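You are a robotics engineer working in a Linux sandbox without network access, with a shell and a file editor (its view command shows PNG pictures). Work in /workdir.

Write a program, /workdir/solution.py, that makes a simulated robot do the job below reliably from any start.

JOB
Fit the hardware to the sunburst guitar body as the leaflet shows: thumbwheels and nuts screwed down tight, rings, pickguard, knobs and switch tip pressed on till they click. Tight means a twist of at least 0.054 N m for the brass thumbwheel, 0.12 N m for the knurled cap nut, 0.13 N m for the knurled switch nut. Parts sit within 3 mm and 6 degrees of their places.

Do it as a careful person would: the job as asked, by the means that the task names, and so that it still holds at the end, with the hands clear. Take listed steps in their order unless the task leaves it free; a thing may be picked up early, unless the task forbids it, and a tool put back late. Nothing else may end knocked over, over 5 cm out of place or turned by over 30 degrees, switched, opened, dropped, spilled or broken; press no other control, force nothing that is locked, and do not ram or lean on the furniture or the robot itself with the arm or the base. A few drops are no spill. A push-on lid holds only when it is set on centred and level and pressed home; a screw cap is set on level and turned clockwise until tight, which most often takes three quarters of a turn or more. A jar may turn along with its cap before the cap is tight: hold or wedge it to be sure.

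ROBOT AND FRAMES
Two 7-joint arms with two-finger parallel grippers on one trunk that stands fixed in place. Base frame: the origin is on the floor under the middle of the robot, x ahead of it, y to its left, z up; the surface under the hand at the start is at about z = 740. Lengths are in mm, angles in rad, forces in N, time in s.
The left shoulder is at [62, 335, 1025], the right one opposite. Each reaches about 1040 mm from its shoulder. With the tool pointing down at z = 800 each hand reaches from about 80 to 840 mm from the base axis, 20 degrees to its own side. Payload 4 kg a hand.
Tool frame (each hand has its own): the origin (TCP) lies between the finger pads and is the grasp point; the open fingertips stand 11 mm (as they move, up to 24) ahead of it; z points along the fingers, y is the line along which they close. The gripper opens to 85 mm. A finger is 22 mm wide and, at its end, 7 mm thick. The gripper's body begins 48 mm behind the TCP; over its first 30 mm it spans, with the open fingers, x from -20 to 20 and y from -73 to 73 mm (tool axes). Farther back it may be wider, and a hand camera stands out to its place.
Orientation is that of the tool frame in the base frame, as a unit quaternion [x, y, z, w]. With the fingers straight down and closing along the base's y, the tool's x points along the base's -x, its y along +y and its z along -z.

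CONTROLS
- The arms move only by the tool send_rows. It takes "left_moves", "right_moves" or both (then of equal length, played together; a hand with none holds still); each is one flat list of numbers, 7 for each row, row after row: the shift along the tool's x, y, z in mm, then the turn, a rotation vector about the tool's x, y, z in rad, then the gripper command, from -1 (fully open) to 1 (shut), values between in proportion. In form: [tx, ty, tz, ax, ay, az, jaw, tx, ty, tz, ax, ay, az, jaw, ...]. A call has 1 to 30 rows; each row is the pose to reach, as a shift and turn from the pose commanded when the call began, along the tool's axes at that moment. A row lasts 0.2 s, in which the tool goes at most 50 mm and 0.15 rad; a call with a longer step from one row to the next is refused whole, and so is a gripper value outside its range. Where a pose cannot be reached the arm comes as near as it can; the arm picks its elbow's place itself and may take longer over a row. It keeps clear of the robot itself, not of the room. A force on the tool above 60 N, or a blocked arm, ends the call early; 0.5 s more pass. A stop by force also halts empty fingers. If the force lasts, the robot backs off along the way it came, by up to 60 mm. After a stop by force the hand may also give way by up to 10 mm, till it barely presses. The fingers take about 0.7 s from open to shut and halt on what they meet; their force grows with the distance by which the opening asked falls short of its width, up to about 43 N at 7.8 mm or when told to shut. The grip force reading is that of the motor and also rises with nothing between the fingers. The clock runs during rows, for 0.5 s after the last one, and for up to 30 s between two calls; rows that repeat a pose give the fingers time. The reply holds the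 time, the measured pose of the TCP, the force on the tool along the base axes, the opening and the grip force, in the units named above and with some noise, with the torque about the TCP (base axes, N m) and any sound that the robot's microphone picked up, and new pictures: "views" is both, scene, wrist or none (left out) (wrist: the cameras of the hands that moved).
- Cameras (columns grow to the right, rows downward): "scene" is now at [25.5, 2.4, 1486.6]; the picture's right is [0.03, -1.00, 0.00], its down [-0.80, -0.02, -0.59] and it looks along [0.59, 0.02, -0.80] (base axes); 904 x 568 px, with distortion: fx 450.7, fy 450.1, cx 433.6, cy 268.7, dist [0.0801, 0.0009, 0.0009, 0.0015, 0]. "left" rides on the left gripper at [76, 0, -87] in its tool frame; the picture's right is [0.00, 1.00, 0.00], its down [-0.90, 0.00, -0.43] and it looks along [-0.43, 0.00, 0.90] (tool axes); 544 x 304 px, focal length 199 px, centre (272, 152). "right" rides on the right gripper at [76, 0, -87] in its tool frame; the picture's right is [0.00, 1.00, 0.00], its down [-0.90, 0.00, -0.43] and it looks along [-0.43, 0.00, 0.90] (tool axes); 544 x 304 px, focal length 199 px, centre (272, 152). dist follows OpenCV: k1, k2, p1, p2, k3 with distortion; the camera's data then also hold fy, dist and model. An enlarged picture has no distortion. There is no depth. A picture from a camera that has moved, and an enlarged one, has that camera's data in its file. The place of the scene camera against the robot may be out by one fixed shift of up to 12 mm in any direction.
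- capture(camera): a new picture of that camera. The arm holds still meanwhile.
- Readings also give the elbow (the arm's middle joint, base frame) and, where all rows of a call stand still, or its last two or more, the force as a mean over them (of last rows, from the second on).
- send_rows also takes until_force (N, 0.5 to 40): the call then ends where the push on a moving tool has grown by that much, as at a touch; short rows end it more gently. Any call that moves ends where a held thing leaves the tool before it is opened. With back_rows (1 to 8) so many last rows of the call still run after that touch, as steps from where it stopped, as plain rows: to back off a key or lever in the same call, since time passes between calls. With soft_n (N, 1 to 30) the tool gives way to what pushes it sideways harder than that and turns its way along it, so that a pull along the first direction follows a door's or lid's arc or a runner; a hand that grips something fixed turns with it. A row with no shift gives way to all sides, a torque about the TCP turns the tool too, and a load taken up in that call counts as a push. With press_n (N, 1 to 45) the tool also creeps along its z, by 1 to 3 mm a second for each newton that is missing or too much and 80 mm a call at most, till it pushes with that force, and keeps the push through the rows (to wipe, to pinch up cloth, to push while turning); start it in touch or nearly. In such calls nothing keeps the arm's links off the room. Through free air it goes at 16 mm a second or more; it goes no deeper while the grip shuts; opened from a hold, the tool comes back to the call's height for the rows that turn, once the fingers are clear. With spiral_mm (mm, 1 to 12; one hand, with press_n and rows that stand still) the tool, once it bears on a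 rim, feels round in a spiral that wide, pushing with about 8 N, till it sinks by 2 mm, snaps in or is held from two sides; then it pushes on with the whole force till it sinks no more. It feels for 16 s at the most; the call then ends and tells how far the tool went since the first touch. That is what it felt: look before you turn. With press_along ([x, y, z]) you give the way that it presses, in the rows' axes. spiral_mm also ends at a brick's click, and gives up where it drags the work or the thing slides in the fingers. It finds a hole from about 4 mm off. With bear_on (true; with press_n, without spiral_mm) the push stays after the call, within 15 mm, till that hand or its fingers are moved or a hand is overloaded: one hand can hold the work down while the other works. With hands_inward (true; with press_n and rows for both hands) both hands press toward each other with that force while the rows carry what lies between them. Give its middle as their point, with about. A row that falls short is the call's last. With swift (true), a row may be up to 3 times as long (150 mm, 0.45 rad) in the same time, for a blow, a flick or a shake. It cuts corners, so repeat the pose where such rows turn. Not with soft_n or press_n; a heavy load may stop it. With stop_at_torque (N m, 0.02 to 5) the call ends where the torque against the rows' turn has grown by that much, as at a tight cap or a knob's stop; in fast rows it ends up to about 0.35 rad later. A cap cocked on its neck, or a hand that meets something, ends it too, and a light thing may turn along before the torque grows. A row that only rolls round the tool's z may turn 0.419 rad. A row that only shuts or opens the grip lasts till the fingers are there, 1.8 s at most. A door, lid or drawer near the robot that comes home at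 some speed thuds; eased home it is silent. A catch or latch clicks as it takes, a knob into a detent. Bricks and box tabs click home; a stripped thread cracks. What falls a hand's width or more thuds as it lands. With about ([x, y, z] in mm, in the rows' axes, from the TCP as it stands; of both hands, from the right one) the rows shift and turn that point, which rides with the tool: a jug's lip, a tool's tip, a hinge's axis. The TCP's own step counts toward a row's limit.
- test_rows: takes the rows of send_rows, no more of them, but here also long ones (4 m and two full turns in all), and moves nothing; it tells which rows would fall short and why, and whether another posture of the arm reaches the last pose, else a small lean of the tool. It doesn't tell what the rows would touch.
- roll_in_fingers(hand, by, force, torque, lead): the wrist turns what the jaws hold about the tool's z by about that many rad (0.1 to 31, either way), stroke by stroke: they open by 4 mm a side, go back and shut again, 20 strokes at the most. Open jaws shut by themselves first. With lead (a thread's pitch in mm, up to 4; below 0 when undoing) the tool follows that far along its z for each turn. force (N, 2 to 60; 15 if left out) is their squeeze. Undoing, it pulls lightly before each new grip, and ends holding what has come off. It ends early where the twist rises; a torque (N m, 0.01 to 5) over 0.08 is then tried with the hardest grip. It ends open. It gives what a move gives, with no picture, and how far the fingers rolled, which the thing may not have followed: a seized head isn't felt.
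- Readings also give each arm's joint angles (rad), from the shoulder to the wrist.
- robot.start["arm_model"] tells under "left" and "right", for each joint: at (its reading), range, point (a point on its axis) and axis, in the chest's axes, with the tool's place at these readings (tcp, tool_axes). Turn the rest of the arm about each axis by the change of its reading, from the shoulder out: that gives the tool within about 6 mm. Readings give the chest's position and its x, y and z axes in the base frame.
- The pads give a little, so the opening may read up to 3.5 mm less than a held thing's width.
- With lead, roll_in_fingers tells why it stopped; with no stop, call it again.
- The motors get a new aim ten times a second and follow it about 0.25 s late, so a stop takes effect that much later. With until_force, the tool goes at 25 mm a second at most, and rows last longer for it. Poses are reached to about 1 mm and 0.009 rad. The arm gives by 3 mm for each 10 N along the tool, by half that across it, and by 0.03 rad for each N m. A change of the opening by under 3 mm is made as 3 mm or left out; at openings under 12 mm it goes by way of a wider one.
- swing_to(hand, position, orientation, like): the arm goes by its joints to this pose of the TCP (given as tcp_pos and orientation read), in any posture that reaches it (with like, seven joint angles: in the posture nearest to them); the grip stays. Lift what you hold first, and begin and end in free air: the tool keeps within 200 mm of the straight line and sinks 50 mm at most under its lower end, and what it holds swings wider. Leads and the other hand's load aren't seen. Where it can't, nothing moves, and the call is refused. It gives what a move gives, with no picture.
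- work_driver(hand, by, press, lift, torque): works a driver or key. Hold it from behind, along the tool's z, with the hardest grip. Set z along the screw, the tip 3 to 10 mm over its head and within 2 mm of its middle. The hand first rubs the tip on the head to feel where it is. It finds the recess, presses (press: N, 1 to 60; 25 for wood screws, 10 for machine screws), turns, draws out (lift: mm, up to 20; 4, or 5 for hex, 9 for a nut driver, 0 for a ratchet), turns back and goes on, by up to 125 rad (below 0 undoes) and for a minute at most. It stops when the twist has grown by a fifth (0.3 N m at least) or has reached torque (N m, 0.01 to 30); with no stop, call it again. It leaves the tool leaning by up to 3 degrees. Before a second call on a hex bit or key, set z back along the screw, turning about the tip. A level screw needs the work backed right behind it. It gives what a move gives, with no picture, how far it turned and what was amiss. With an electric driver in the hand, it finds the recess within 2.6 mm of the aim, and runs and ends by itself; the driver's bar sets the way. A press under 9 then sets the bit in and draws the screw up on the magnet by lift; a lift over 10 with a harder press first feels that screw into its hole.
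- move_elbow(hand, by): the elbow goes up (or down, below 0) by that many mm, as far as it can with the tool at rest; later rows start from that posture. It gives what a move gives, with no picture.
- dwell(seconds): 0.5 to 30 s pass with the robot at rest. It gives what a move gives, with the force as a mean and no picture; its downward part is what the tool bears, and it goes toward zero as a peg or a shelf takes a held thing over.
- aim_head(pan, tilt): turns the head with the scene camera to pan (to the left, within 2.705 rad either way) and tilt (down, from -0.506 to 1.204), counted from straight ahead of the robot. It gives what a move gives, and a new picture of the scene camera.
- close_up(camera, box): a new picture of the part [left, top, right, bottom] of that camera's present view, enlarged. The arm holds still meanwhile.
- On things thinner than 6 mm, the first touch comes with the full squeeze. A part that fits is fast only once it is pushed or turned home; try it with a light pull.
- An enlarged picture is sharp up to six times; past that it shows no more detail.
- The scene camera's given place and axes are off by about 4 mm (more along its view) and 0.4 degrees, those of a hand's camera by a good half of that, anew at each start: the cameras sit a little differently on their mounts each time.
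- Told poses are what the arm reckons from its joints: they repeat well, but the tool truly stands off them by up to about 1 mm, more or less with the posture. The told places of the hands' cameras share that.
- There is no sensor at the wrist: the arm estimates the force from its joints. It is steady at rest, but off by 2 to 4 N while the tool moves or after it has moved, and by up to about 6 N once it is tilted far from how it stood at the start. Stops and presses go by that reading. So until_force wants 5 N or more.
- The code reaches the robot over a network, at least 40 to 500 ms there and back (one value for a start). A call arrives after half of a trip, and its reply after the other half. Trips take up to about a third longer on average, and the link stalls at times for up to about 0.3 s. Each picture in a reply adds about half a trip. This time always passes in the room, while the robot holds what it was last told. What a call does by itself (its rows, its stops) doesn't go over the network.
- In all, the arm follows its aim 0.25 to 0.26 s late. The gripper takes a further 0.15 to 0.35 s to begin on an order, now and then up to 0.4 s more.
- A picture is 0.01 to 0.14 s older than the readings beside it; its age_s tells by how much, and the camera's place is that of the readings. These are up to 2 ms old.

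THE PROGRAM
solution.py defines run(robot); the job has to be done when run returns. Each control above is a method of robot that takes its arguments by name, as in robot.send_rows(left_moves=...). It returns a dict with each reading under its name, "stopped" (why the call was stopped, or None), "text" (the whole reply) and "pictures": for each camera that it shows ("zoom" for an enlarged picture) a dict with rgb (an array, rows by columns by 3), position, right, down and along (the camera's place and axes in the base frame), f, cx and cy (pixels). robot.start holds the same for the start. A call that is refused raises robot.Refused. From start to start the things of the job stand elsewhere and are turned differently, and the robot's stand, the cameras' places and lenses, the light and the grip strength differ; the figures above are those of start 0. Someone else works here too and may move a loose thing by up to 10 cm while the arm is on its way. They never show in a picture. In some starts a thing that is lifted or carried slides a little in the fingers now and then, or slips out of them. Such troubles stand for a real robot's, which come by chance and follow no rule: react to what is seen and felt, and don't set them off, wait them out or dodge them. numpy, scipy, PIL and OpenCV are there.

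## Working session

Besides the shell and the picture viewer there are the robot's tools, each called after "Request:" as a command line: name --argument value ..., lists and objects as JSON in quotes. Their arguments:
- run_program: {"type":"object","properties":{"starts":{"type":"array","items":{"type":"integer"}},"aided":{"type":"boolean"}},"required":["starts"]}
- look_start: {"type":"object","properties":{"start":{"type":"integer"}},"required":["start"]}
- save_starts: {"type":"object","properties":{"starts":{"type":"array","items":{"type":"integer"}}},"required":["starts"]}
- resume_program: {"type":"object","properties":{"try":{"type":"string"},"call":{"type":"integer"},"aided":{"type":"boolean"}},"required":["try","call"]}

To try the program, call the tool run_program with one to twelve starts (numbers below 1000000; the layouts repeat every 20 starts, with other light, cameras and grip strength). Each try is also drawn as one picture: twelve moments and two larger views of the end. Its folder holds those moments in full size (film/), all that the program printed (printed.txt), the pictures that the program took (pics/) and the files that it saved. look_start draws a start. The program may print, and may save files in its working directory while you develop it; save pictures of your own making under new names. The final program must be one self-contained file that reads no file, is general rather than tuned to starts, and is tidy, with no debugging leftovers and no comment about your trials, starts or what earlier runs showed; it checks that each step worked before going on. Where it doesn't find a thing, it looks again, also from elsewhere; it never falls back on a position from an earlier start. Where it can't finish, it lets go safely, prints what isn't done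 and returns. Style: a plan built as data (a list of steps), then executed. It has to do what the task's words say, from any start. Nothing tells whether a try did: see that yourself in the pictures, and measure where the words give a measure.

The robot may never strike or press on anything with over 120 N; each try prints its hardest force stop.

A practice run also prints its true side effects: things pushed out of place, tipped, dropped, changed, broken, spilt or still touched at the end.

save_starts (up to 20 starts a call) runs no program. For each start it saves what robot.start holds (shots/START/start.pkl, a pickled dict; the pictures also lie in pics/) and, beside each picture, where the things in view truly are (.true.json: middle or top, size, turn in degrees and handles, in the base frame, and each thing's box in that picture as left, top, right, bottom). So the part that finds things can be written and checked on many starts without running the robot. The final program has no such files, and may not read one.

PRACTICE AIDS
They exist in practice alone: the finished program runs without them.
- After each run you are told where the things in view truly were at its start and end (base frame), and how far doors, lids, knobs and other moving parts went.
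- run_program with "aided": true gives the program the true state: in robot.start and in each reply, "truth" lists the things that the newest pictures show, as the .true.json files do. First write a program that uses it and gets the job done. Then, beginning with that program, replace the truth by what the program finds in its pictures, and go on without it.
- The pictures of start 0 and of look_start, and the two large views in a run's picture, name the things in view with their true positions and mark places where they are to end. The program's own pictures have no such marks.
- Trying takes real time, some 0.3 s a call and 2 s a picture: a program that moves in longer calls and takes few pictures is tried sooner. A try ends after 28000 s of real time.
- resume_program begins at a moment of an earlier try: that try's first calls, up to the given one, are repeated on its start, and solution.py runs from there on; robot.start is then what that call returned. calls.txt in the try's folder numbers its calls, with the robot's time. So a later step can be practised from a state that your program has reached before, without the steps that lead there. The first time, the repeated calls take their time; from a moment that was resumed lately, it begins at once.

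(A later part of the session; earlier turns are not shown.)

```bash
cd /workdir/dev; cat src/50_survey.py src/60_arm.py
```

```text
# ---------------------------------------------------------------- the bench
# The bench's frame is that of the body as it lies at first. A chart is a raster over it, with its rows along x.

GRAIN = 1.5
CHART = np.dstack(np.meshgrid(np.arange(-330, 420, GRAIN), np.arange(-780, 660, GRAIN), indexing="ij"))


def area(near, far, right, left):
    return [(near, right), (far, right), (far, left), (near, left)]


BENCH = area(-198, 331, -620, 549)
MAT = area(-163, 164, -210, 260)
BOARDS = [area(-153, 167, 280, 470), area(-153, 167, -410, -230)]  # roughly; they are measured at the start
LEAFLET = area(182, 420, -184, 234)
TRAY = area(25, 331, -780, -517)
BOTTLES = area(148, 190, -780, -550)
CLOTH = area(-250, -10, -780, -565)
WALL = area(340, 420, -780, 660)
ON_MAT, ON_BOARD, ON_REST = 3.0, 8.0, 15.3


def patch(outline, grow=0.0):
    """The cells of a chart that an outline covers when it is grown by so many mm."""
    cells = np.zeros(CHART.shape[:2], np.uint8)
    corners = [np.round((outline - CHART[0, 0])[:, ::-1] / GRAIN * 16).astype(np.int32)]
    cv2.fillPoly(cells, corners, 1, shift=4)
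    cv2.polylines(cells, corners, True, 1, max(1, round(2 * grow / GRAIN)), shift=4)
    return cells > 0


def read_chart(chart, points):
    cells = np.clip((points[..., :2] - CHART[0, 0]) / GRAIN + 0.5, 0, np.subtract(chart.shape, 1)).astype(int)
    return chart[cells[..., 0], cells[..., 1]]


def shifted(outline, pose):
    return outline @ pose[:2, :2].T + pose[:2, 3]


def relief_of(blocks, grow=0.0, body=np.eye(4)):
    """Heights of the furniture, the body and (outline, height, doubt) blocks, each grown by doubt * grow."""
    relief = np.zeros(CHART.shape[:2], np.float32)
    slope = np.clip(3.1 * (CHART[..., 0] - LEAFLET[0][0] + 3 * grow), 0, 300)
    hollows = [shifted(np.add(box(x - grow, y - grow), place), body) for x, y, place in HOLLOWS]
    face = FACE - CAVITY_DEPTH * sum(map(patch, hollows))
    for outline, height, doubt in [(MAT, ON_MAT, 1), (shifted(BODY_OUTLINE, body), face, 2), (LEAFLET, slope, 4),
                                   (CLOTH, 30, 1), (TRAY, 42, 2), (BOTTLES, 100, 3), (WALL, 900, 3), *blocks]:
        relief = np.maximum(relief, patch(outline, doubt * grow) * np.float32(height))
    return relief


FURNITURE = relief_of([(board, ON_BOARD, 0) for board in BOARDS])


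# ---------------------------------------------------------------- finding things with the scene camera

def tints(view, stand, height):
    """Charts of redness, blueness and lightness, as a picture shows the level at that height over stand."""
    pixels = view.project(carry(stand, np.dstack([CHART, np.full(CHART.shape[:2], height)])))
    red, green, blue = np.log(view.sample(view.rgb, pixels) + np.float32(8)).transpose(2, 0, 1)
    return np.dstack([red - green, blue - green, (red + green + blue) / 3]), view.covers(pixels, 0)


def stencil(outline, band, hole=None):
    """Weights that average over an outline, and weights that average over a band round it and over its hole."""
    inner = patch(outline) if hole is None else patch(outline) & ~patch(hole)
    outer = patch(outline, band) & ~cv2.dilate(inner.astype(np.uint8), np.ones((3, 3))).astype(bool)
    reach = int((np.abs(outline).max() + band) / GRAIN) + 2
    window = tuple(slice(int(i) - reach, int(i) + reach + 1) for i in np.round(-CHART[0, 0] / GRAIN))
    return [(cells[window] / cells.sum()).astype(np.float32) for cells in (inner, outer)]


def best_match(inside, outside, stencils):
    """The score, place and stencil number at which inside is high within the stencil and outside low round it."""
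    matches = []
    for number, weights in enumerate(stencils):
        within, around = (cv2.matchTemplate(np.pad(chart.astype(np.float32), len(w) // 2), w, cv2.TM_CCORR)
                          for chart, w in zip((inside, outside), weights))
        score = within - around
        matches.append((score.max(), number, np.unravel_index(score.argmax(), score.shape)))
    score, number, cell = max(matches)
    return score, CHART[cell], number


def spot_body(view):
    """A rough pose of the body: it lies on its cork mat, the one large warm patch on the table."""
    ahead = frame((500, 0, TABLE))
    redness = tints(view, ahead, 10)[0][..., 0]
    warm = np.clip((redness - np.median(redness)) / 0.3, 0, 1)
    headings = np.radians(np.arange(-12, 13, 3))
    mat = np.c_[MAT, np.zeros(4)]
    _, place, number = best_match(warm, warm, [stencil(carry(spin(a), mat)[:, :2], 18) for a in headings])
    return ahead @ frame((*place, 0), (0, 0, headings[number]))


def ramp(chart, low, high):
    return np.clip((chart - low) / (high - low), 0, 1)


def evened(views, stand, height):
    """The tints of the left and the right picture in one chart, relative to the bare table and boards."""
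    chart = 0
    for view, half in zip(views, (CHART[..., 1] > 0, CHART[..., 1] <= 0)):
        tint, seen = tints(view, stand, height)
        green, blue = (np.median(tint[patch(BENCH) & (FURNITURE == z) & half & seen], 0) for z in (0, ON_BOARD))
        chart = chart + (tint - (green + blue) / 2) * half[..., None]
    return chart


def spot_boards(views, stand):
    """The blue boards either side of the mat, as blocks."""
    blue = ramp(evened(views, stand, ON_BOARD)[..., 1], -0.05, 0.05)
    headings, blocks = np.radians(np.arange(-5, 6)), []
    for board in BOARDS:
        outlines = [shifted(board - np.mean(board, 0), spin(heading)) for heading in headings]
        near = blue * patch(board, 140)
        _, place, number = best_match(near, near, [stencil(outline, 12) for outline in outlines])
        blocks.append((outlines[number] + place, ON_BOARD, 1))
    return blocks


def changes(views, earlier, stand, height):
    """How much each cell at that height looks otherwise than it did in the earlier views."""
    change = cv2.blur(evened(views, stand, height) - evened(earlier, stand, height), (3, 3))
    return ramp(np.linalg.norm(change, axis=2), 0.2, 0.4)


def colour_charts(views, stand):
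    """How much each cell looks like a thing of any colour or of each colour, and where large things fill it."""
    tint = evened(views, stand, 12)
    red, blue, light = tint.transpose(2, 0, 1)
    bare = ramp(red, 0.12, 0.06) * patch(BENCH)
    light = light - cv2.blur(light * bare, (61, 61)) / (cv2.blur(bare, (61, 61)) + 1e-3)
    cork = np.median(tint[(FURNITURE == ON_MAT) & (CHART[..., 0] < 0)], 0)
    off_cork = np.linalg.norm((cv2.blur(tint, (3, 3)) - cork) * [1, 1, 0.15], axis=2)
    tinted = ramp(red, 0.06, 0.15)
    gold = tinted * ramp(blue, -0.3, -0.55)
    dark = np.maximum(ramp(light, -0.55, -1.0), tinted * ramp(light, -0.15, -0.45) * ramp(blue, -0.3, -0.15))
    pale = np.maximum(tinted * ramp(light, -0.4, -0.1), ramp(light, 0.25, 0.5)) * ramp(blue, -0.38, -0.22)
    thing = np.max([tinted, dark, pale], 0) * np.maximum(ramp(off_cork, 0.12, 0.24), ~patch(MAT, 6))
    large = (thing > 0.5) | ~patch(BENCH, 10) | (FURNITURE > 32)
    large = cv2.morphologyEx(large.astype(np.uint8), cv2.MORPH_OPEN, cv2.getStructuringElement(2, (41, 41)))
    colours = {"gold": gold, "amber": gold * ramp(red, 0.35, 0.6), "dark": dark, "pale": pale,
               "mixed": np.maximum(gold, pale)}
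    return thing, colours, cv2.dilate(large, np.ones((3, 3))) > 0


def spot_parts(views, earlier, stand, floors, kinds, known):
    """One loose part for each of the kinds, with a rough level pose on the bench, apart from the known parts.

    What has changed since the earlier views counts for more, and on the body itself nothing else counts.
    """
    thing, colours, large = colour_charts(views, stand)
    face = patch(BODY_OUTLINE)
    thing = np.where(face, changes(views, earlier, stand, FACE + 5), thing * ~large)
    novelty = np.where(face, 0.8, 0.6 + 0.4 * changes(views, earlier, stand, 12))

    def in_line(points, height):
        """The points at that height that the camera sees in line with the given ones."""
        camera = carry(inverse(stand), views[int(points[0, 1] <= 0)].camera[:3, 3])
        return (camera + (points - camera) * (height - camera[2]) / (points[:, 2:] - camera[2]))[:, :2]

    def charted(place):
        return FACE + 5 if read_chart(face, place) else 12

    for kind, pose in known:
        thing = thing * ~patch(hull(in_line(carry(pose, kind.edges[:, :3]), charted(pose[:3, 3]))), 6)
    found = []
    for kind in kinds:
        headings = np.radians(np.arange(0, 360 if kind is GUARD else 180, 30 if kind.round else 7.5))
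        smear = [(0, 0, 0)] if kind.colour == "pale" or not kind.round else np.outer((-0.3, 0.3), (kind.height, 0, 0))
        outlines = [hull(carry(spin(heading), np.vstack([kind.shell + s for s in smear]))) for heading in headings]
        stencils = [stencil(outline, 7, 0.8 * outline if kind is RING else None) for outline in outlines]
        inside = thing * (0.4 + 0.6 * np.maximum(colours[kind.colour], face))
        _, place, number = best_match(novelty * inside, novelty * (0.6 * thing + 0.15 * (large & ~face)), stencils)
        thing = thing * ~patch(outlines[number] + place, 4)
        floor = min(read_chart(floors, place), FACE)
        floor = ON_REST if floor == ON_BOARD and kind in ON_RESTS else floor
        height = floor + kind.height * (0.9 if len(smear) == 1 else 0.5)
        place = in_line(np.array([[*place, charted(place)]]), height)[0]
        found.append(Part(kind, frame((*place, floor), (0, 0, headings[number]))))
    return found


# ---------------------------------------------------------------- the gripper's shape

def fingertips(opening):
    """How far the fingertips stand ahead of the TCP."""
    return np.sqrt(57.5 ** 2 - (opening / 2 - 5.5) ** 2) - 33


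def block(*ranges, spacing=25):
    marks = [np.linspace(a, b, int(np.ceil(abs(b - a) / spacing)) + 1) for a, b in ranges]
    return np.stack(np.meshgrid(*marks), -1).reshape(-1, 3)


HOUSING = np.vstack([
    block((-22, 22), (-75, 75), (-48, -73)), block((56, 104), (-32, 32), (-80, -124)),
    block((-58, -34), (-36, 36), (-86, -132)), block((30, 72), (-50, 50), (-132, -168)),
    [(50 * np.cos(a), 50 * np.sin(a), z) for a in np.arange(10) * np.pi / 5 for z in range(-110, -360, -45)]])


@lru_cache(maxsize=None)
def gripper_points(opening, play=0.0):
    """Points on the gripper in its tool frame, with room for each finger to open by play."""
    return np.vstack([HOUSING, [(x, side * (opening / 2 + share * (thick + play)), fingertips(opening) - back)
                                for back, thick in ((0, 7.5), (6, 13), (20, 13), (39, 32)) for side in (-1, 1)
                                for share in (0, 0.33, 0.67, 1) for x in np.linspace(-11, 11, 5)]])


def lifted(tools, height):
    """Tool poses drawn back upward, in the plane of the pads."""
    tools = np.array(tools)
    tools[..., :3, 3] += height * square(UP, tools[..., :3, 1])
    return tools


def clearance(poses, points, relief):
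    """How far the points stay above the relief at each of the poses, given in the bench's frame."""
    poses = np.asarray(poses, np.float32)
    spots = points.astype(np.float32) @ np.swapaxes(poses[..., :3, :3], -1, -2) + poses[..., None, :3, 3]
    return (spots[..., 2] - read_chart(relief, spots)).min(-1)


# ---------------------------------------------------------------- the arms

class Trouble(Exception):
    """Something went otherwise than planned."""


UPPER_ARM, FOREARM, HAND = 421.0, 314.0, 310.0
SPANS = np.array([270.0, 720.0])
ROLL = 2.6
WIDE_OPEN = 85.0
EASY_POSTURE = (-0.5, 0.16, 0.0, 1.67, 0.0, 1.31)

Load = namedtuple("Load", "kind pose width")


class Link:
    """The robot, with its latest readings and the sounds heard so far."""

    def __init__(self, robot):
        self.robot, self.state, self.sounds = robot, robot.start, []

    def call(self, control, **arguments):
        try:
            reply = getattr(self.robot, control)(**arguments)
        except self.robot.Refused as refusal:
            raise Trouble(f"{control} was refused: {refusal}") from refusal
        self.state = {**self.state, **reply}
        self.sounds += re.findall(r"heard: (.*)", reply["text"])
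        return reply

    def close_up(self, camera, box):
        return self.call("close_up", camera=camera, box=box)["pictures"]["zoom"]


class Arm:
    """One arm with its gripper and camera. Its roll is the last joint's angle, zero with the camera outward."""

    def __init__(self, link, name):
        self.link, self.name = link, name
        self.side = 1 if name == "left" else -1
        self.shoulder = np.add(link.state["chest position"], link.state["arm_model"][name]["point"][1])
        self.lens = View(link.state["pictures"][name], self.pose)
        self.eye = inverse(self.pose) @ self.lens.told
        self.mount = np.eye(4)
        self.opening = WIDE_OPEN
        self.load = None

    def reading(self, key):
        return self.link.state[f"{self.name}_{key}"]

    @property
    def pose(self):
        return frame(self.reading("tcp_pos"), Rotation.from_quat(self.reading("orientation")).as_rotvec())

    @property
    def roll_now(self):
        joint = -self.side * self.reading("joint angles")[6]
        return joint + (self.roll(self.pose) - joint + np.pi) % (2 * np.pi) - np.pi

    def forearm(self, position, axis):
        """The span from shoulder to wrist, and the way the forearm points with the elbow up."""
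        out = position - HAND * axis - self.shoulder
        span = np.linalg.norm(out, axis=-1)
        cos = np.clip((span ** 2 + FOREARM ** 2 - UPPER_ARM ** 2) / (2 * span * FOREARM), -1, 1)[..., None]
        return span, cos * unit(out) - np.sqrt(1 - cos ** 2) * square(UP, unit(out))

    def roll(self, poses):
        x, axis = poses[..., :3, 0], poses[..., :3, 2]
        ahead = square(self.forearm(poses[..., :3, 3], axis)[1], axis)
        return np.arctan2(dot(np.cross(x, ahead), axis), dot(x, ahead))

    def strain(self, poses):
        """How awkward tool poses are for this arm; infinite beyond its joints' range or near the other shoulder."""
        position, axis, roll = poses[..., :3, 3], poses[..., :3, 2], self.roll(poses)
        span, forearm = self.forearm(position, axis)
        wrist = position - HAND * axis
        usable = ((span > SPANS[0] - 1) & (span < SPANS[1] + 1) & (np.abs(roll) < ROLL)
                  & (dot(forearm, axis) > -0.35) & (dot(axis, square(-UP, forearm)) > 0.2)
                  & ((wrist[..., 0] > 185) | (self.side * wrist[..., 1] > -200)))
        lean = np.arccos(np.clip(-axis[..., 2], -1, 1))
        cost = 0.6 * lean + 0.35 * lean ** 2 + np.maximum(span - 690, 0) / 200 + 0.015 * np.abs(roll - self.roll_now)
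        return np.where(usable, cost, np.inf)

    def posed(self, position, roll, axis=-UP):
        """The tool's pose at a position, pointing as nearly along the axis as the arm's span allows."""
        out = position - self.shoulder
        far = np.linalg.norm(out)
        limits = np.arccos(np.clip((far ** 2 + HAND ** 2 - SPANS ** 2) / (2 * far * HAND), -1, 1))
        angle = np.clip(np.arccos(dot(axis, out) / far), *limits)
        axis = np.cos(angle) * unit(out) + np.sin(angle) * square(axis, unit(out))
        ahead = square(self.forearm(position, axis)[1], axis)
        x = np.cos(roll) * ahead + np.sin(roll) * np.cross(ahead, axis)
        return np.r_[np.c_[x, np.cross(axis, x), axis, position], [[0, 0, 0, 1]]]

    def eased(self, pose):
        return self.posed(pose[:3, 3], np.clip(self.roll(pose), -ROLL - 0.2, ROLL + 0.2), pose[:3, 2])

    def path(self, stops):
        """Poses a row apart along straight lines through the stops."""
        poses, last = [self.pose], np.r_[self.pose[:3, 3], self.pose[:3, 2], self.roll_now]
        for stop in stops:
            first, last = last, np.r_[stop[:3, 3], stop[:3, 2], self.roll(stop)]
            fine = poses[-1:] + [self.posed(w[:3], w[6], unit(w[3:6])) for w in np.linspace(first, last, 25)[1:]]
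            rows = np.r_[0, np.cumsum([max(d / 42, t / 0.13, 1e-6) for d, t in map(gap, fine, fine[1:])])]
            marks = np.interp(np.linspace(0, rows[-1], int(rows[-1]) + 2)[1:-1], rows, range(len(fine)))
            poses += [toward(fine[int(mark)], fine[int(mark) + 1], mark % 1) for mark in marks] + fine[-1:]
        return poses[1:]

    def send(self, steps, **options):
        """Play rows of (shift, turn) in the tool's axes. Tells whether a harmless stop ended them early.

        A seventh number in a row sets the fingers' opening from there on.
        """
        rows = []
        for step in steps:
            self.opening = step[6] if len(step) > 6 else self.opening
            rows += [float(v) for v in (*step[:6], 1 - 2 * self.opening / WIDE_OPEN)]
        stopped = self.link.call("send_rows", **{f"{self.name}_moves": rows}, **options)["stopped"]
        lost_touch = "left the tool" in (stopped or "")
        if self.load and (lost_touch or self.reading("gripper_width") < self.load.width - 6):
            name, self.load = self.load.kind.name, None
            raise Trouble(f"the {name} slipped from the fingers")
        if stopped and not options and not lost_touch:
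            raise Trouble(stopped)
        return bool(stopped)

    def play(self, poses, **options):
        return self.send([(*step[:3, 3], *turn_of(step)) for step in inverse(self.pose) @ np.array(poses)], **options)

    def follow(self, poses):
        """Go along a path through free air and come to rest at its end."""
        poses = poses + poses[-1:] * 2
        for first in range(0, len(poses), 23):
            leg = poses[first:first + 23]
            self.play(leg)
            if gap(self.pose, leg[-1])[0] > 15:
                raise Trouble(f"the {self.name} arm fell short")

    def line(self, goal, pace, **options):
        """Go straight to a pose near by, at about pace mm a row."""
        distance, angle = gap(self.pose, goal)
        count = min(28, int(max(distance / pace, angle / 0.06)) + 1)
        step = inverse(self.pose) @ goal
        shares = np.r_[np.arange(1, count + 1) / count, 1, 1]
        return self.send(shares[:, None] * np.r_[step[:3, 3], turn_of(step)], **options)

    def creep_to(self, goal, rises):
        """Come down to just over a pose in stages, taking out most of the joints' sideways error at each."""
        self.line(moved(goal, rises[0] * UP), 10)
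        for rise in rises[1:]:
            error = (self.pose - goal)[:3, 3] * [1, 1, 0]
            self.line(moved(goal, rise * UP + 0.35 * error), 3)

    def rise(self, height):
        goal = self.eased(lifted(self.pose, height))
        if self.line(goal, 8):
            self.line(goal, 8)

    def unwind(self):
        """Bring the joints back to their easy posture, with the tool ending where it is."""
        if np.abs(np.subtract(self.reading("joint angles")[:6], EASY_POSTURE)).max() > 0.8:
            self.link.call("swing_to", hand=self.name, position=list(self.reading("tcp_pos")),
                           orientation=list(self.reading("orientation")),
                           like=[*EASY_POSTURE, float(-self.side * self.roll_now)])

    def pulls_free(self):
        """Try with a light pull whether what the hand holds comes along."""
        start = self.pose
        return not self.line(moved(start, 14 * UP), 2.5, until_force=12) or gap(self.pose, start)[0] > 8

    def jaws(self, opening):
        self.send([(0, 0, 0, 0, 0, 0, opening)])

    def picture(self, points, margin):
        """A close-up of the points from the hand's camera."""
        box = self.lens.box_round(carry(inverse(self.pose @ self.eye), points), margin)
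        picture = self.link.close_up(self.name, box)
        return View(picture, self.pose, self.mount)
```

```bash
cd /workdir/dev; cat src/80_cell.py; cat tail.py; cat s_none.py; cat mk_drop.py; cat ed.py; cat step.sh
```

```text
# ---------------------------------------------------------------- moving and looking round the bench

class Cell:
    """Both arms at the bench, with what is known of the things on it.

    The poses of the body and of loose parts are in the bench's frame, those of fitted parts in the body's.
    """

    def __init__(self, robot):
        self.link = Link(robot)
        self.arms = [Arm(self.link, "left"), Arm(self.link, "right")]
        self.scene = View(robot.start["pictures"]["scene"])
        self.bench = self.bench_in_scene = self.earlier_views = self.busy_arm = None
        self.body = np.eye(4)
        self.boards, self.loose, self.fitted, self.on_rests = [], [], [], []

    @property
    def floors(self):
        return relief_of(self.boards, 0, self.body)

    def fitted_blocks(self, body):
        return [(kind.footprint(body @ pose), kind.levels(pose)[1], 0.5) for kind, pose in self.fitted]

    def reliefs(self, margins=(1.5, 5)):
        """The heights of all things on the bench, grown by a close and by a roomy margin."""
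        blocks = self.boards + self.fitted_blocks(self.body)
        blocks += [(shifted(np.add(box(1.5, 1.5), place), self.body), edges[:, 2].max(), 1)
                   for place, edges in UPRIGHTS.items()]
        blocks += [(kind.footprint(pose), kind.levels(pose)[1] + 5, 2.5) for kind, pose in self.loose]
        blocks += [(kind.footprint(pose), kind.levels(pose)[0], 1) for kind, pose in self.on_rests]
        return [relief_of(blocks, grow, self.body) for grow in margins]

    def landmarks(self):
        """The edges that show on the body as far as it is fitted, in its own frame."""
        edges = np.vstack([BODY_EDGES, *(posed_edges(kind.edges, pose) for kind, pose in self.fitted)])
        return edges[edges[:, 2] > read_chart(relief_of(self.fitted_blocks(np.eye(4))), edges) - 0.3]

    def headroom(self, arm, poses, relief):
        points = gripper_points(arm.opening)
        if arm.load:
            points = np.vstack([points, carry(arm.load.pose, arm.load.kind.shell[::3])])
        return clearance(inverse(self.bench) @ np.array(poses), points, relief)

    def take_over(self, arm):
        """Make this the one arm at work."""
        if self.busy_arm not in (None, arm):
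            self.park(self.busy_arm)
        self.busy_arm = arm

    def travel(self, arm, goal):
        """Go to a pose, straight if the way is free, else higher up and farther from the leaflet."""
        self.take_over(arm)
        reliefs = self.reliefs()

        def aside(pose, height, limit):
            x, y, z = carry(inverse(self.bench), pose[:3, 3])
            return arm.posed(carry(self.bench, (min(x, limit), y, max(z, height))), arm.roll(pose), pose[:3, 2])

        if self.headroom(arm, [goal], reliefs[0])[0] < 1:
            raise Trouble(f"no room for the {arm.name} hand")
        for detour in [None, (120, np.inf), (120, 90), (200, 90), (120, 20), (260, 20)]:
            poses = arm.path([aside(end, *detour) for end in (arm.pose, goal) if detour] + [goal])
            rooms = [self.headroom(arm, [arm.pose, *poses], relief) for relief in reliefs]
            if all(room.min() > min(12, room[0], room[-1]) - 1 for room in rooms):
                return arm.follow(poses)
        raise Trouble(f"no free way for the {arm.name} arm")

    def park(self, arm):
        goal = arm.posed(np.array([380.0, 520 * arm.side, 1050]), np.clip(arm.roll_now, -2.3, 2.3))
        if self.bench is None:
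            arm.follow(arm.path([goal]))
        else:
            self.travel(arm, goal)
        arm.unwind()
        self.busy_arm = None

    def handiest(self, pose):
        """The arm that has to lean least to point down at a pose; the one at work if there is little in it."""
        above = carry(self.bench, pose[:3, 3] + 30 * UP)
        return min(self.arms, key=lambda arm: tilt_of(arm.posed(above, 0) @ POINT_DOWN)
                   + np.linalg.norm(above - arm.shoulder) / 1e5 - 0.01 * (arm is self.busy_arm))

    def look(self, arm, points, margin, anew=False):
        """Two close-ups of points on the bench, from either side with the empty hand; anew, from other sides."""
        points = carry(self.bench, points)
        place, relief = points.mean(0), self.reliefs()[1]
        roll, apart = (arm.roll_now - np.copysign(1.6, arm.roll_now), 75) if anew else (arm.roll_now, 45)
        if arm.opening < WIDE_OPEN:
            arm.jaws(WIDE_OPEN)
        ways = product((0, 0.25, 0.5, 0.8), np.arange(8) * np.pi / 4, np.linspace(-2.4, 2.4, 13), (110, 170))
        for lean, bearing, turn, back in sorted(ways, key=lambda w: w[0] + 0.1 * abs(w[2] - roll) + w[3] / 150):
            axis = arm.posed(place + 100 * UP, turn, unit(lean * spin(bearing)[:3, 0] - UP))[:3, 2]
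            centre = arm.posed(place - back * axis, turn, axis)
            stops = np.array([arm.eased(centre @ frame((-15, y, 0))) for y in (-apart, apart)])
            sight = np.vstack([np.linspace(place, carry(stop, CAMERA_AT), 30)[2:] for stop in stops])
            if (np.isfinite(arm.strain(stops)).all() and self.headroom(arm, stops, relief).min() > 12
                    and clearance(inverse(self.bench), sight, FURNITURE) > 0):
                return self.pictures_from(arm, stops, points, margin)
        raise Trouble("no room to look")

    def pictures_from(self, arm, stops, points, margin):
        views = []
        for stop in sorted(stops, key=lambda stop: gap(stop, arm.pose)[0]):
            self.travel(arm, stop)
            views.append(arm.picture(points, margin))
        return views

    def scene_views(self):
        """The left and the right half of the bench from the scene camera, with the arms out of the way."""
        if self.busy_arm:
            self.park(self.busy_arm)
        seen = inverse(self.scene.camera) @ self.bench_in_scene
        halves = [carry(seen, block((-190, 300), ys, (0, 40))) for ys in ((0, 540), (-560, 0))]
        return [View(self.link.close_up("scene", self.scene.box_round(half, 55))) for half in halves]

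    def hand_views(self):
        """The left and the right half of the bench from the hands' cameras."""
        views = []
        for arm in self.arms:
            above = arm.posed(carry(self.bench, (70, 290 * arm.side, 380)), 0)
            views += self.pictures_from(arm, [above], carry(self.bench, [(70, 290 * arm.side, 0)]), 1000)
        return views

    def find_body(self):
        """Find the body with the scene camera, turning the head if need be."""
        for aim in [None, (0.0, 0.9), (0.3, 0.8), (-0.3, 0.8)]:
            if aim:
                self.scene = View(self.link.call("aim_head", pan=aim[0], tilt=aim[1])["pictures"]["scene"])
            whole = View(self.link.close_up("scene", [0, 0, *self.scene.rgb.shape[1::-1]]))
            self.bench_in_scene = rough = spot_body(whole)
            self.earlier_views = self.scene_views()
            guesses = [moved(rough, rise * UP) @ spin(turn) for rise in (-12, -4, 4, 12) for turn in (-0.05, 0, 0.05)]
            self.bench_in_scene, support = search(BODY_EDGES, self.earlier_views, guesses, lattice(36, 1.5), 1.3,
                                                  [3, 3, 6, 0.007, 0.007, 0.02], keep=4)
            if support > 0.55:
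                self.bench = levelled(self.bench_in_scene, TABLE)
                self.boards = spot_boards(self.earlier_views, self.bench_in_scene)
                return
        raise Trouble("the guitar body was not found")

    def calibrate(self, arm):
        """Measure how the hand's camera sits, and where exactly the body lies."""
        for x in (-20, -45, 5):
            spots = [(x - 15, 140, FACE), (x, 30, FACE), (x + 25, -70, FACE)][::arm.side]
            views = []
            for spot, roll in zip(carry(self.bench, spots), np.copysign(1, arm.roll_now) * np.array([2.4, 0.3, -1.8])):
                views += self.pictures_from(arm, [arm.posed(spot + 75 * UP, roll)], spot[None], 105)
            mount, bench, support = calibrate(views, self.bench)
            if support > 0.6:
                arm.mount, self.bench = mount, bench
                return
        raise Trouble(f"the {arm.name} hand's camera does not make out the body")

    def follow_body(self):
        """Measure anew where the body lies, as the work may have dragged it over its mat."""
        marks = self.landmarks()
        views = self.look(self.handiest(self.body), carry(self.body, marks[:, :3]), 10)
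        guesses = [self.bench @ self.body @ spin(turn) for turn in np.arange(-0.08, 0.09, 0.01)]
        pose, support = search(marks, views, guesses, lattice(20, 1.2), 0.9, [2, 2, 1, 1e-4, 1e-4, 0.01], keep=3)
        if support > 0.45:
            self.body = levelled(inverse(self.bench) @ pose, 0)


# ======================================================================== DEV ONLY
import os, pickle, sys, time, traceback
np.set_printoptions(precision=2, suppress=True, linewidth=220)
class D: watch = False; n = 0; log = None; job = None; fits = []; truth = {}; t0 = time.time()
def log(*a):
    D.log.write('[%d %.0fs] ' % (D.n, D.job.link.state['t'] if D.job else 0) + ' '.join(('%.2f' % x if isinstance(x, (float, np.floating)) else str(x)) for x in a) + '\n'); D.log.flush()
def brief(p): return '%s t%.0f' % (p[:3, 3].round(1), np.degrees(tilt_of(p)))
_call = Link.call
def call(self, control, **a):
    D.n += 1; r = _call(self, control, **a)
    for p in (r.get('pictures') or {}).values(): p['n'] = D.n
    for t in r.get('truth') or []:
        if 'centre' in t: D.truth.setdefault(D.n, []).append(t)
    h = next((k[:-6] for k in a if k.endswith('_moves')), None)
    odd = [l[:150] for l in r['text'].split('\n') if l.startswith(('heard', 'stopped')) or 'reach' in l or 'spiral' in l or 'touch' in l]
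    opts = {k: v for k, v in a.items() if not k.endswith('_moves')}
    if h and D.watch and len(a[h + '_moves']) == 28 * 7 and not opts:
        q = getattr(self.robot, 'capture')(camera=h); D.n += 1; tcp = np.array(r[h + '_tcp_pos'])
        T = [t for t in q.get('truth') or [] if 'centre' in t and t['size'][1] < 22 and np.hypot(*(tcp - t['centre'])[:2]) < 8]
        log('    stroke', tcp, [(t['centre'], t['yaw']) for t in T][:1])
    odd = [l.replace('stopped in row', 'stop').replace('(right hand)', '').replace('(left hand)', '').replace('tool went since the first touch', '').replace('out of reach, approached as far as the arm can', 'OOR')[:(130 if 'reach' in l else 60)] for l in odd]
    if h and (odd or set(opts) - {'until_force'} or opts.get('until_force') == 7 or opts.get('until_force', 0) > 20): log('   ', h[0], '%s%s' % ((list(opts)[0][:5], list(opts.values())[0]) if opts else ('', '')), np.array(r[h + '_tcp_pos']), 'F', r[h + '_ft_force'], 'w', r[h + '_gripper_width'], 'el', round(r[h + '_elbow'][2]), odd or '')
    return r
Link.call = call
_vinit = View.__init__
def vinit(self, picture, *a, **k): _vinit(self, picture, *a, **k); self.n = picture.get('n', 0)
View.__init__ = vinit
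def vsave(v): return dict(n=v.n, f=v.f, centre=v.centre, told=v.told, camera=v.camera)
def wrapfit(name, show):
    f = globals()[name]
    def g(*a, **k):
        t = time.time(); r = f(*a, **k)
        sv = lambda x: vsave(x) if isinstance(x, View) else x.name if isinstance(x, Kind) else [sv(y) for y in x] if isinstance(x, (list, tuple)) else None if callable(x) else x
        D.fits.append((name, D.n, sv(a), k, sv(r), sys._getframe(1).f_code.co_name)); pickle.dump((D.fits, D.truth), open('fits.pkl', 'wb'))
        s = show(a, r)
        if s: log('  ', name, s, '%.0fs' % (time.time() - t))
        return r
    globals()[name] = g
_search = search
def search(*a, **k):
    who = sys._getframe(1).f_code.co_name; r = _search(*a, **k)
    if who in ('pick', 'sight_seat', 'inspect', 'find_body', 'follow_body'):
        D.fits.append(('search', D.n, [a[0].astype('f4'), [vsave(v) for v in a[1]], a[2]], k, r, who))
        g = a[2][len(a[2]) // 2 if who == 'follow_body' else 0]; log('  ', who, 'shift', (r[0] - g)[:3, 3], 'turn', np.degrees(turn_of(inverse(g) @ r[0])).round(1), 'sup', r[1])
    return r
wrapfit('locate', lambda a, r: '%s %s off %s sup %.2f' % (a[0].name, brief(r[0]), (a[0].middle(r[0]) - a[2]).round(0), r[1]))
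wrapfit('refit_held', lambda a, r: 'd %s turn %s sup %.2f' % ((inverse(a[2]) @ r[0])[:3, 3], np.degrees(turn_of(inverse(a[2]) @ r[0])).round(1), r[1]))
wrapfit('calibrate', lambda a, r: 'mount %s %s body %s %.1f sup %.2f' % (r[0][:3, 3], (1e3 * turn_of(r[0])).round(0), r[1][:3, 3], 1e3 * turn_of(r[1])[2], r[2]))
wrapfit('spot_parts', lambda a, r: ' '.join('%s%s' % (p.kind.name.replace('switch ', '')[:5], p.pose[:2, 3].round().astype(int)) for p in r))
_plan = Job.plan_move
def plan_move(self, part, seat):
    t = time.time(); g, d = _plan(self, part, seat); tl = lambda p: np.degrees(tilt_of(p @ POINT_DOWN))
    log('   plan', 'direct' if d is None else 'RELAY ' + brief(g.goal), g.arm.name, 'cost', g.cost, 'w %.0f/%.0f' % (g.width, g.play), 'tips', carry(g.grasp, (0, 0, fingertips(g.width))).round(1), 'pitch %.0f pick tilt %.0f' % (tl(g.grasp), tl(g.pick)), '%.0fs' % (time.time() - t)); return g, d
Job.plan_move = plan_move
_tinit = Trouble.__init__
def tinit(self, *a): _tinit(self, *a); log('!! TROUBLE', str(a[0])[:200])
Trouble.__init__ = tinit
_carry_out = Job.carry_out
def carry_out(self, step):
    log('STEP', step.kind.name, step.spot, 'real %.0f' % (time.time() - D.t0))
    pickle.dump(dict(n=D.n, bench=self.bench, body=self.body, bis=self.bench_in_scene, mounts=[a.mount for a in self.arms], loose=[(k.name, p) for k, p in self.loose]), open('state%02d.pkl' % len(self.fitted), 'wb'))
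    _carry_out(self, step)
Job.carry_out = carry_out
_jinit = Job.__init__
def jinit(self, robot, plan): _jinit(self, robot, plan); D.job = self
Job.__init__ = jinit
_run = run
def run(robot):
    D.log = open('log.txt', 'w')
    try:
        DEV_SETUP(robot); _run(robot); log('END left', len(D.job.todo), 'real %.0f' % (time.time() - D.t0))
    except Exception:
        log(traceback.format_exc()); print(traceback.format_exc()[-400:])
    pickle.dump((D.fits, D.truth), open('fits.pkl', 'wb'))
def DEV_SETUP(robot): pass
# usage: mk_drop.py "0:0,1u,2 3:6,7" [seed] -> s_drop.py ; each start only places those steps, the first carry of each is dropped (u: tilted)
import sys,pickle
tab={}
for item in sys.argv[1].split():
    s,steps=item.split(':')
    st=pickle.load(open(f'/workdir/shots/{s}/start.pkl','rb'))
    tab[tuple(round(v) for v in st['left_tcp_pos'])]=[(int(x.rstrip('un')),x[-1]) for x in steps.split(',') if x]
open('/workdir/dev/s_drop.py','w').write('''def DEV_SETUP(robot):
    global PATIENCE
    PATIENCE = 330
    tab = %r
    first = min(tab.items(), key=lambda kv: np.linalg.norm(np.subtract(kv[0], robot.start['left_tcp_pos'])))[1]
    PLAN[:] = [PLAN[i] for i, _ in first] + [s for i, s in enumerate(PLAN) if i not in dict(first)]
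    rng = np.random.default_rng(int(abs(robot.start['left_tcp_pos'][0]) * 10) + %s); D.drop = None; D.armed = False; D.count = 0
    go, pick, play, inspect = Job.carry_out, Job.pick, Arm.play, Job.inspect
    def limited(self, step):
        if D.count >= len(first) or self.link.state['t'] > 950: raise Trouble('dev limit')
        D.mode = first[D.count][1]; D.count += 1; D.armed = D.mode != 'n'; t = self.link.state['t']
        try: go(self, step); log('RESULT ok', step.kind.name, D.mode, round(self.link.state['t'] - t))
        except Trouble: log('RESULT FAILED', step.kind.name, D.mode); self.recover()
    def picked(self, part, support, grip):
        pick(self, part, support, grip); arm = grip.arm
        if D.armed and D.mode == 'u':
            D.armed = False; relief = self.reliefs()[1]; step = self.todo[0]
            for _ in range(300):
                a = np.array([*step.spot, 0.0]); b = part.pose[:3, 3] * [1, 1, 0]; p = a + (b - a) * rng.uniform(0, 0.9) ** 2 + [*rng.uniform(-30, 30, 2), 0]
                p[2] = read_chart(self.floors, p) + rng.uniform(45, 75); p = carry(self.bench, p)
                out = unit((p - arm.shoulder) * [1, 1, 0]); goal = arm.posed(p, rng.uniform(-2, 2), unit(spin(rng.uniform(-1.5, 1.5))[:3, :3] @ out * 2.2 - UP))
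                held = goal @ arm.load.pose
                if np.isfinite(arm.strain(goal)) and tilt_of(held) > 1.0 and (part.kind.round or abs(held[2, 1]) < 0.2) and self.headroom(arm, [goal], relief)[0] > 8:
                    self.travel(arm, goal); w = arm.load.width; arm.load = None; arm.jaws(w + 14)
                    raise Trouble('DEV upset drop near %%s' %% carry(inverse(self.bench), p).round())
            D.armed = True
        if D.armed: D.drop, D.armed = self.link.state['t'] + rng.uniform(1, 11), False
    def dropping(self, poses, **o):
        t = self.link.state['t']
        if self.load and D.drop is not None and t + 0.2 * len(poses) + 0.5 > D.drop:
            k = int(np.clip((D.drop - t) / 0.2, 0, len(poses) - 3)); w = self.load.width; self.load = D.drop = None
            self.send([(*s[:3, 3], *turn_of(s), 0 if i < k else w + 10) for i, s in enumerate(inverse(self.pose) @ np.array(poses))])
            raise Trouble('DEV drop near %%s' %% carry(inverse(D.job.bench), poses[min(k + 3, len(poses) - 1)][:3, 3]).round())
        return play(self, poses, **o)
    def inspected(self, step):
        return self.body @ step.seat(step.home) if step.kind is BRIDGE or inspect(self, step) is not None else None
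    Job.carry_out, Job.pick, Arm.play, Job.inspect = limited, picked, dropping, inspected
    PLAN[:] = [s._replace(finish=None) for s in PLAN]
''' % (tab, sys.argv[2] if len(sys.argv)>2 else 0))
import sys
def edit(f,*pairs):
    p='/workdir/dev/src/'+f; s=open(p).read()
    for a,b in zip(pairs[::2],pairs[1::2]):
        assert s.count(a)==1,(f,s.count(a),a[:70]); s=s.replace(a,b)
    open(p,'w').write(s)
def between(f,a,b,new):
    p='/workdir/dev/src/'+f; s=open(p).read(); assert s.count(a)==1,(f,s.count(a),a); i=s.index(a); j=s.index(b,i+1) if b else len(s)
    open(p,'w').write(s[:i]+new+s[j:])
#!/bin/bash
# step.sh run pattern [n]: log lines of the step
awk -v p="$2" '/ STEP /{on=($0 ~ p)} on' /workdir/runs/$1/log.txt | head -${3:-14} | cut -c1-${4:-165}
```

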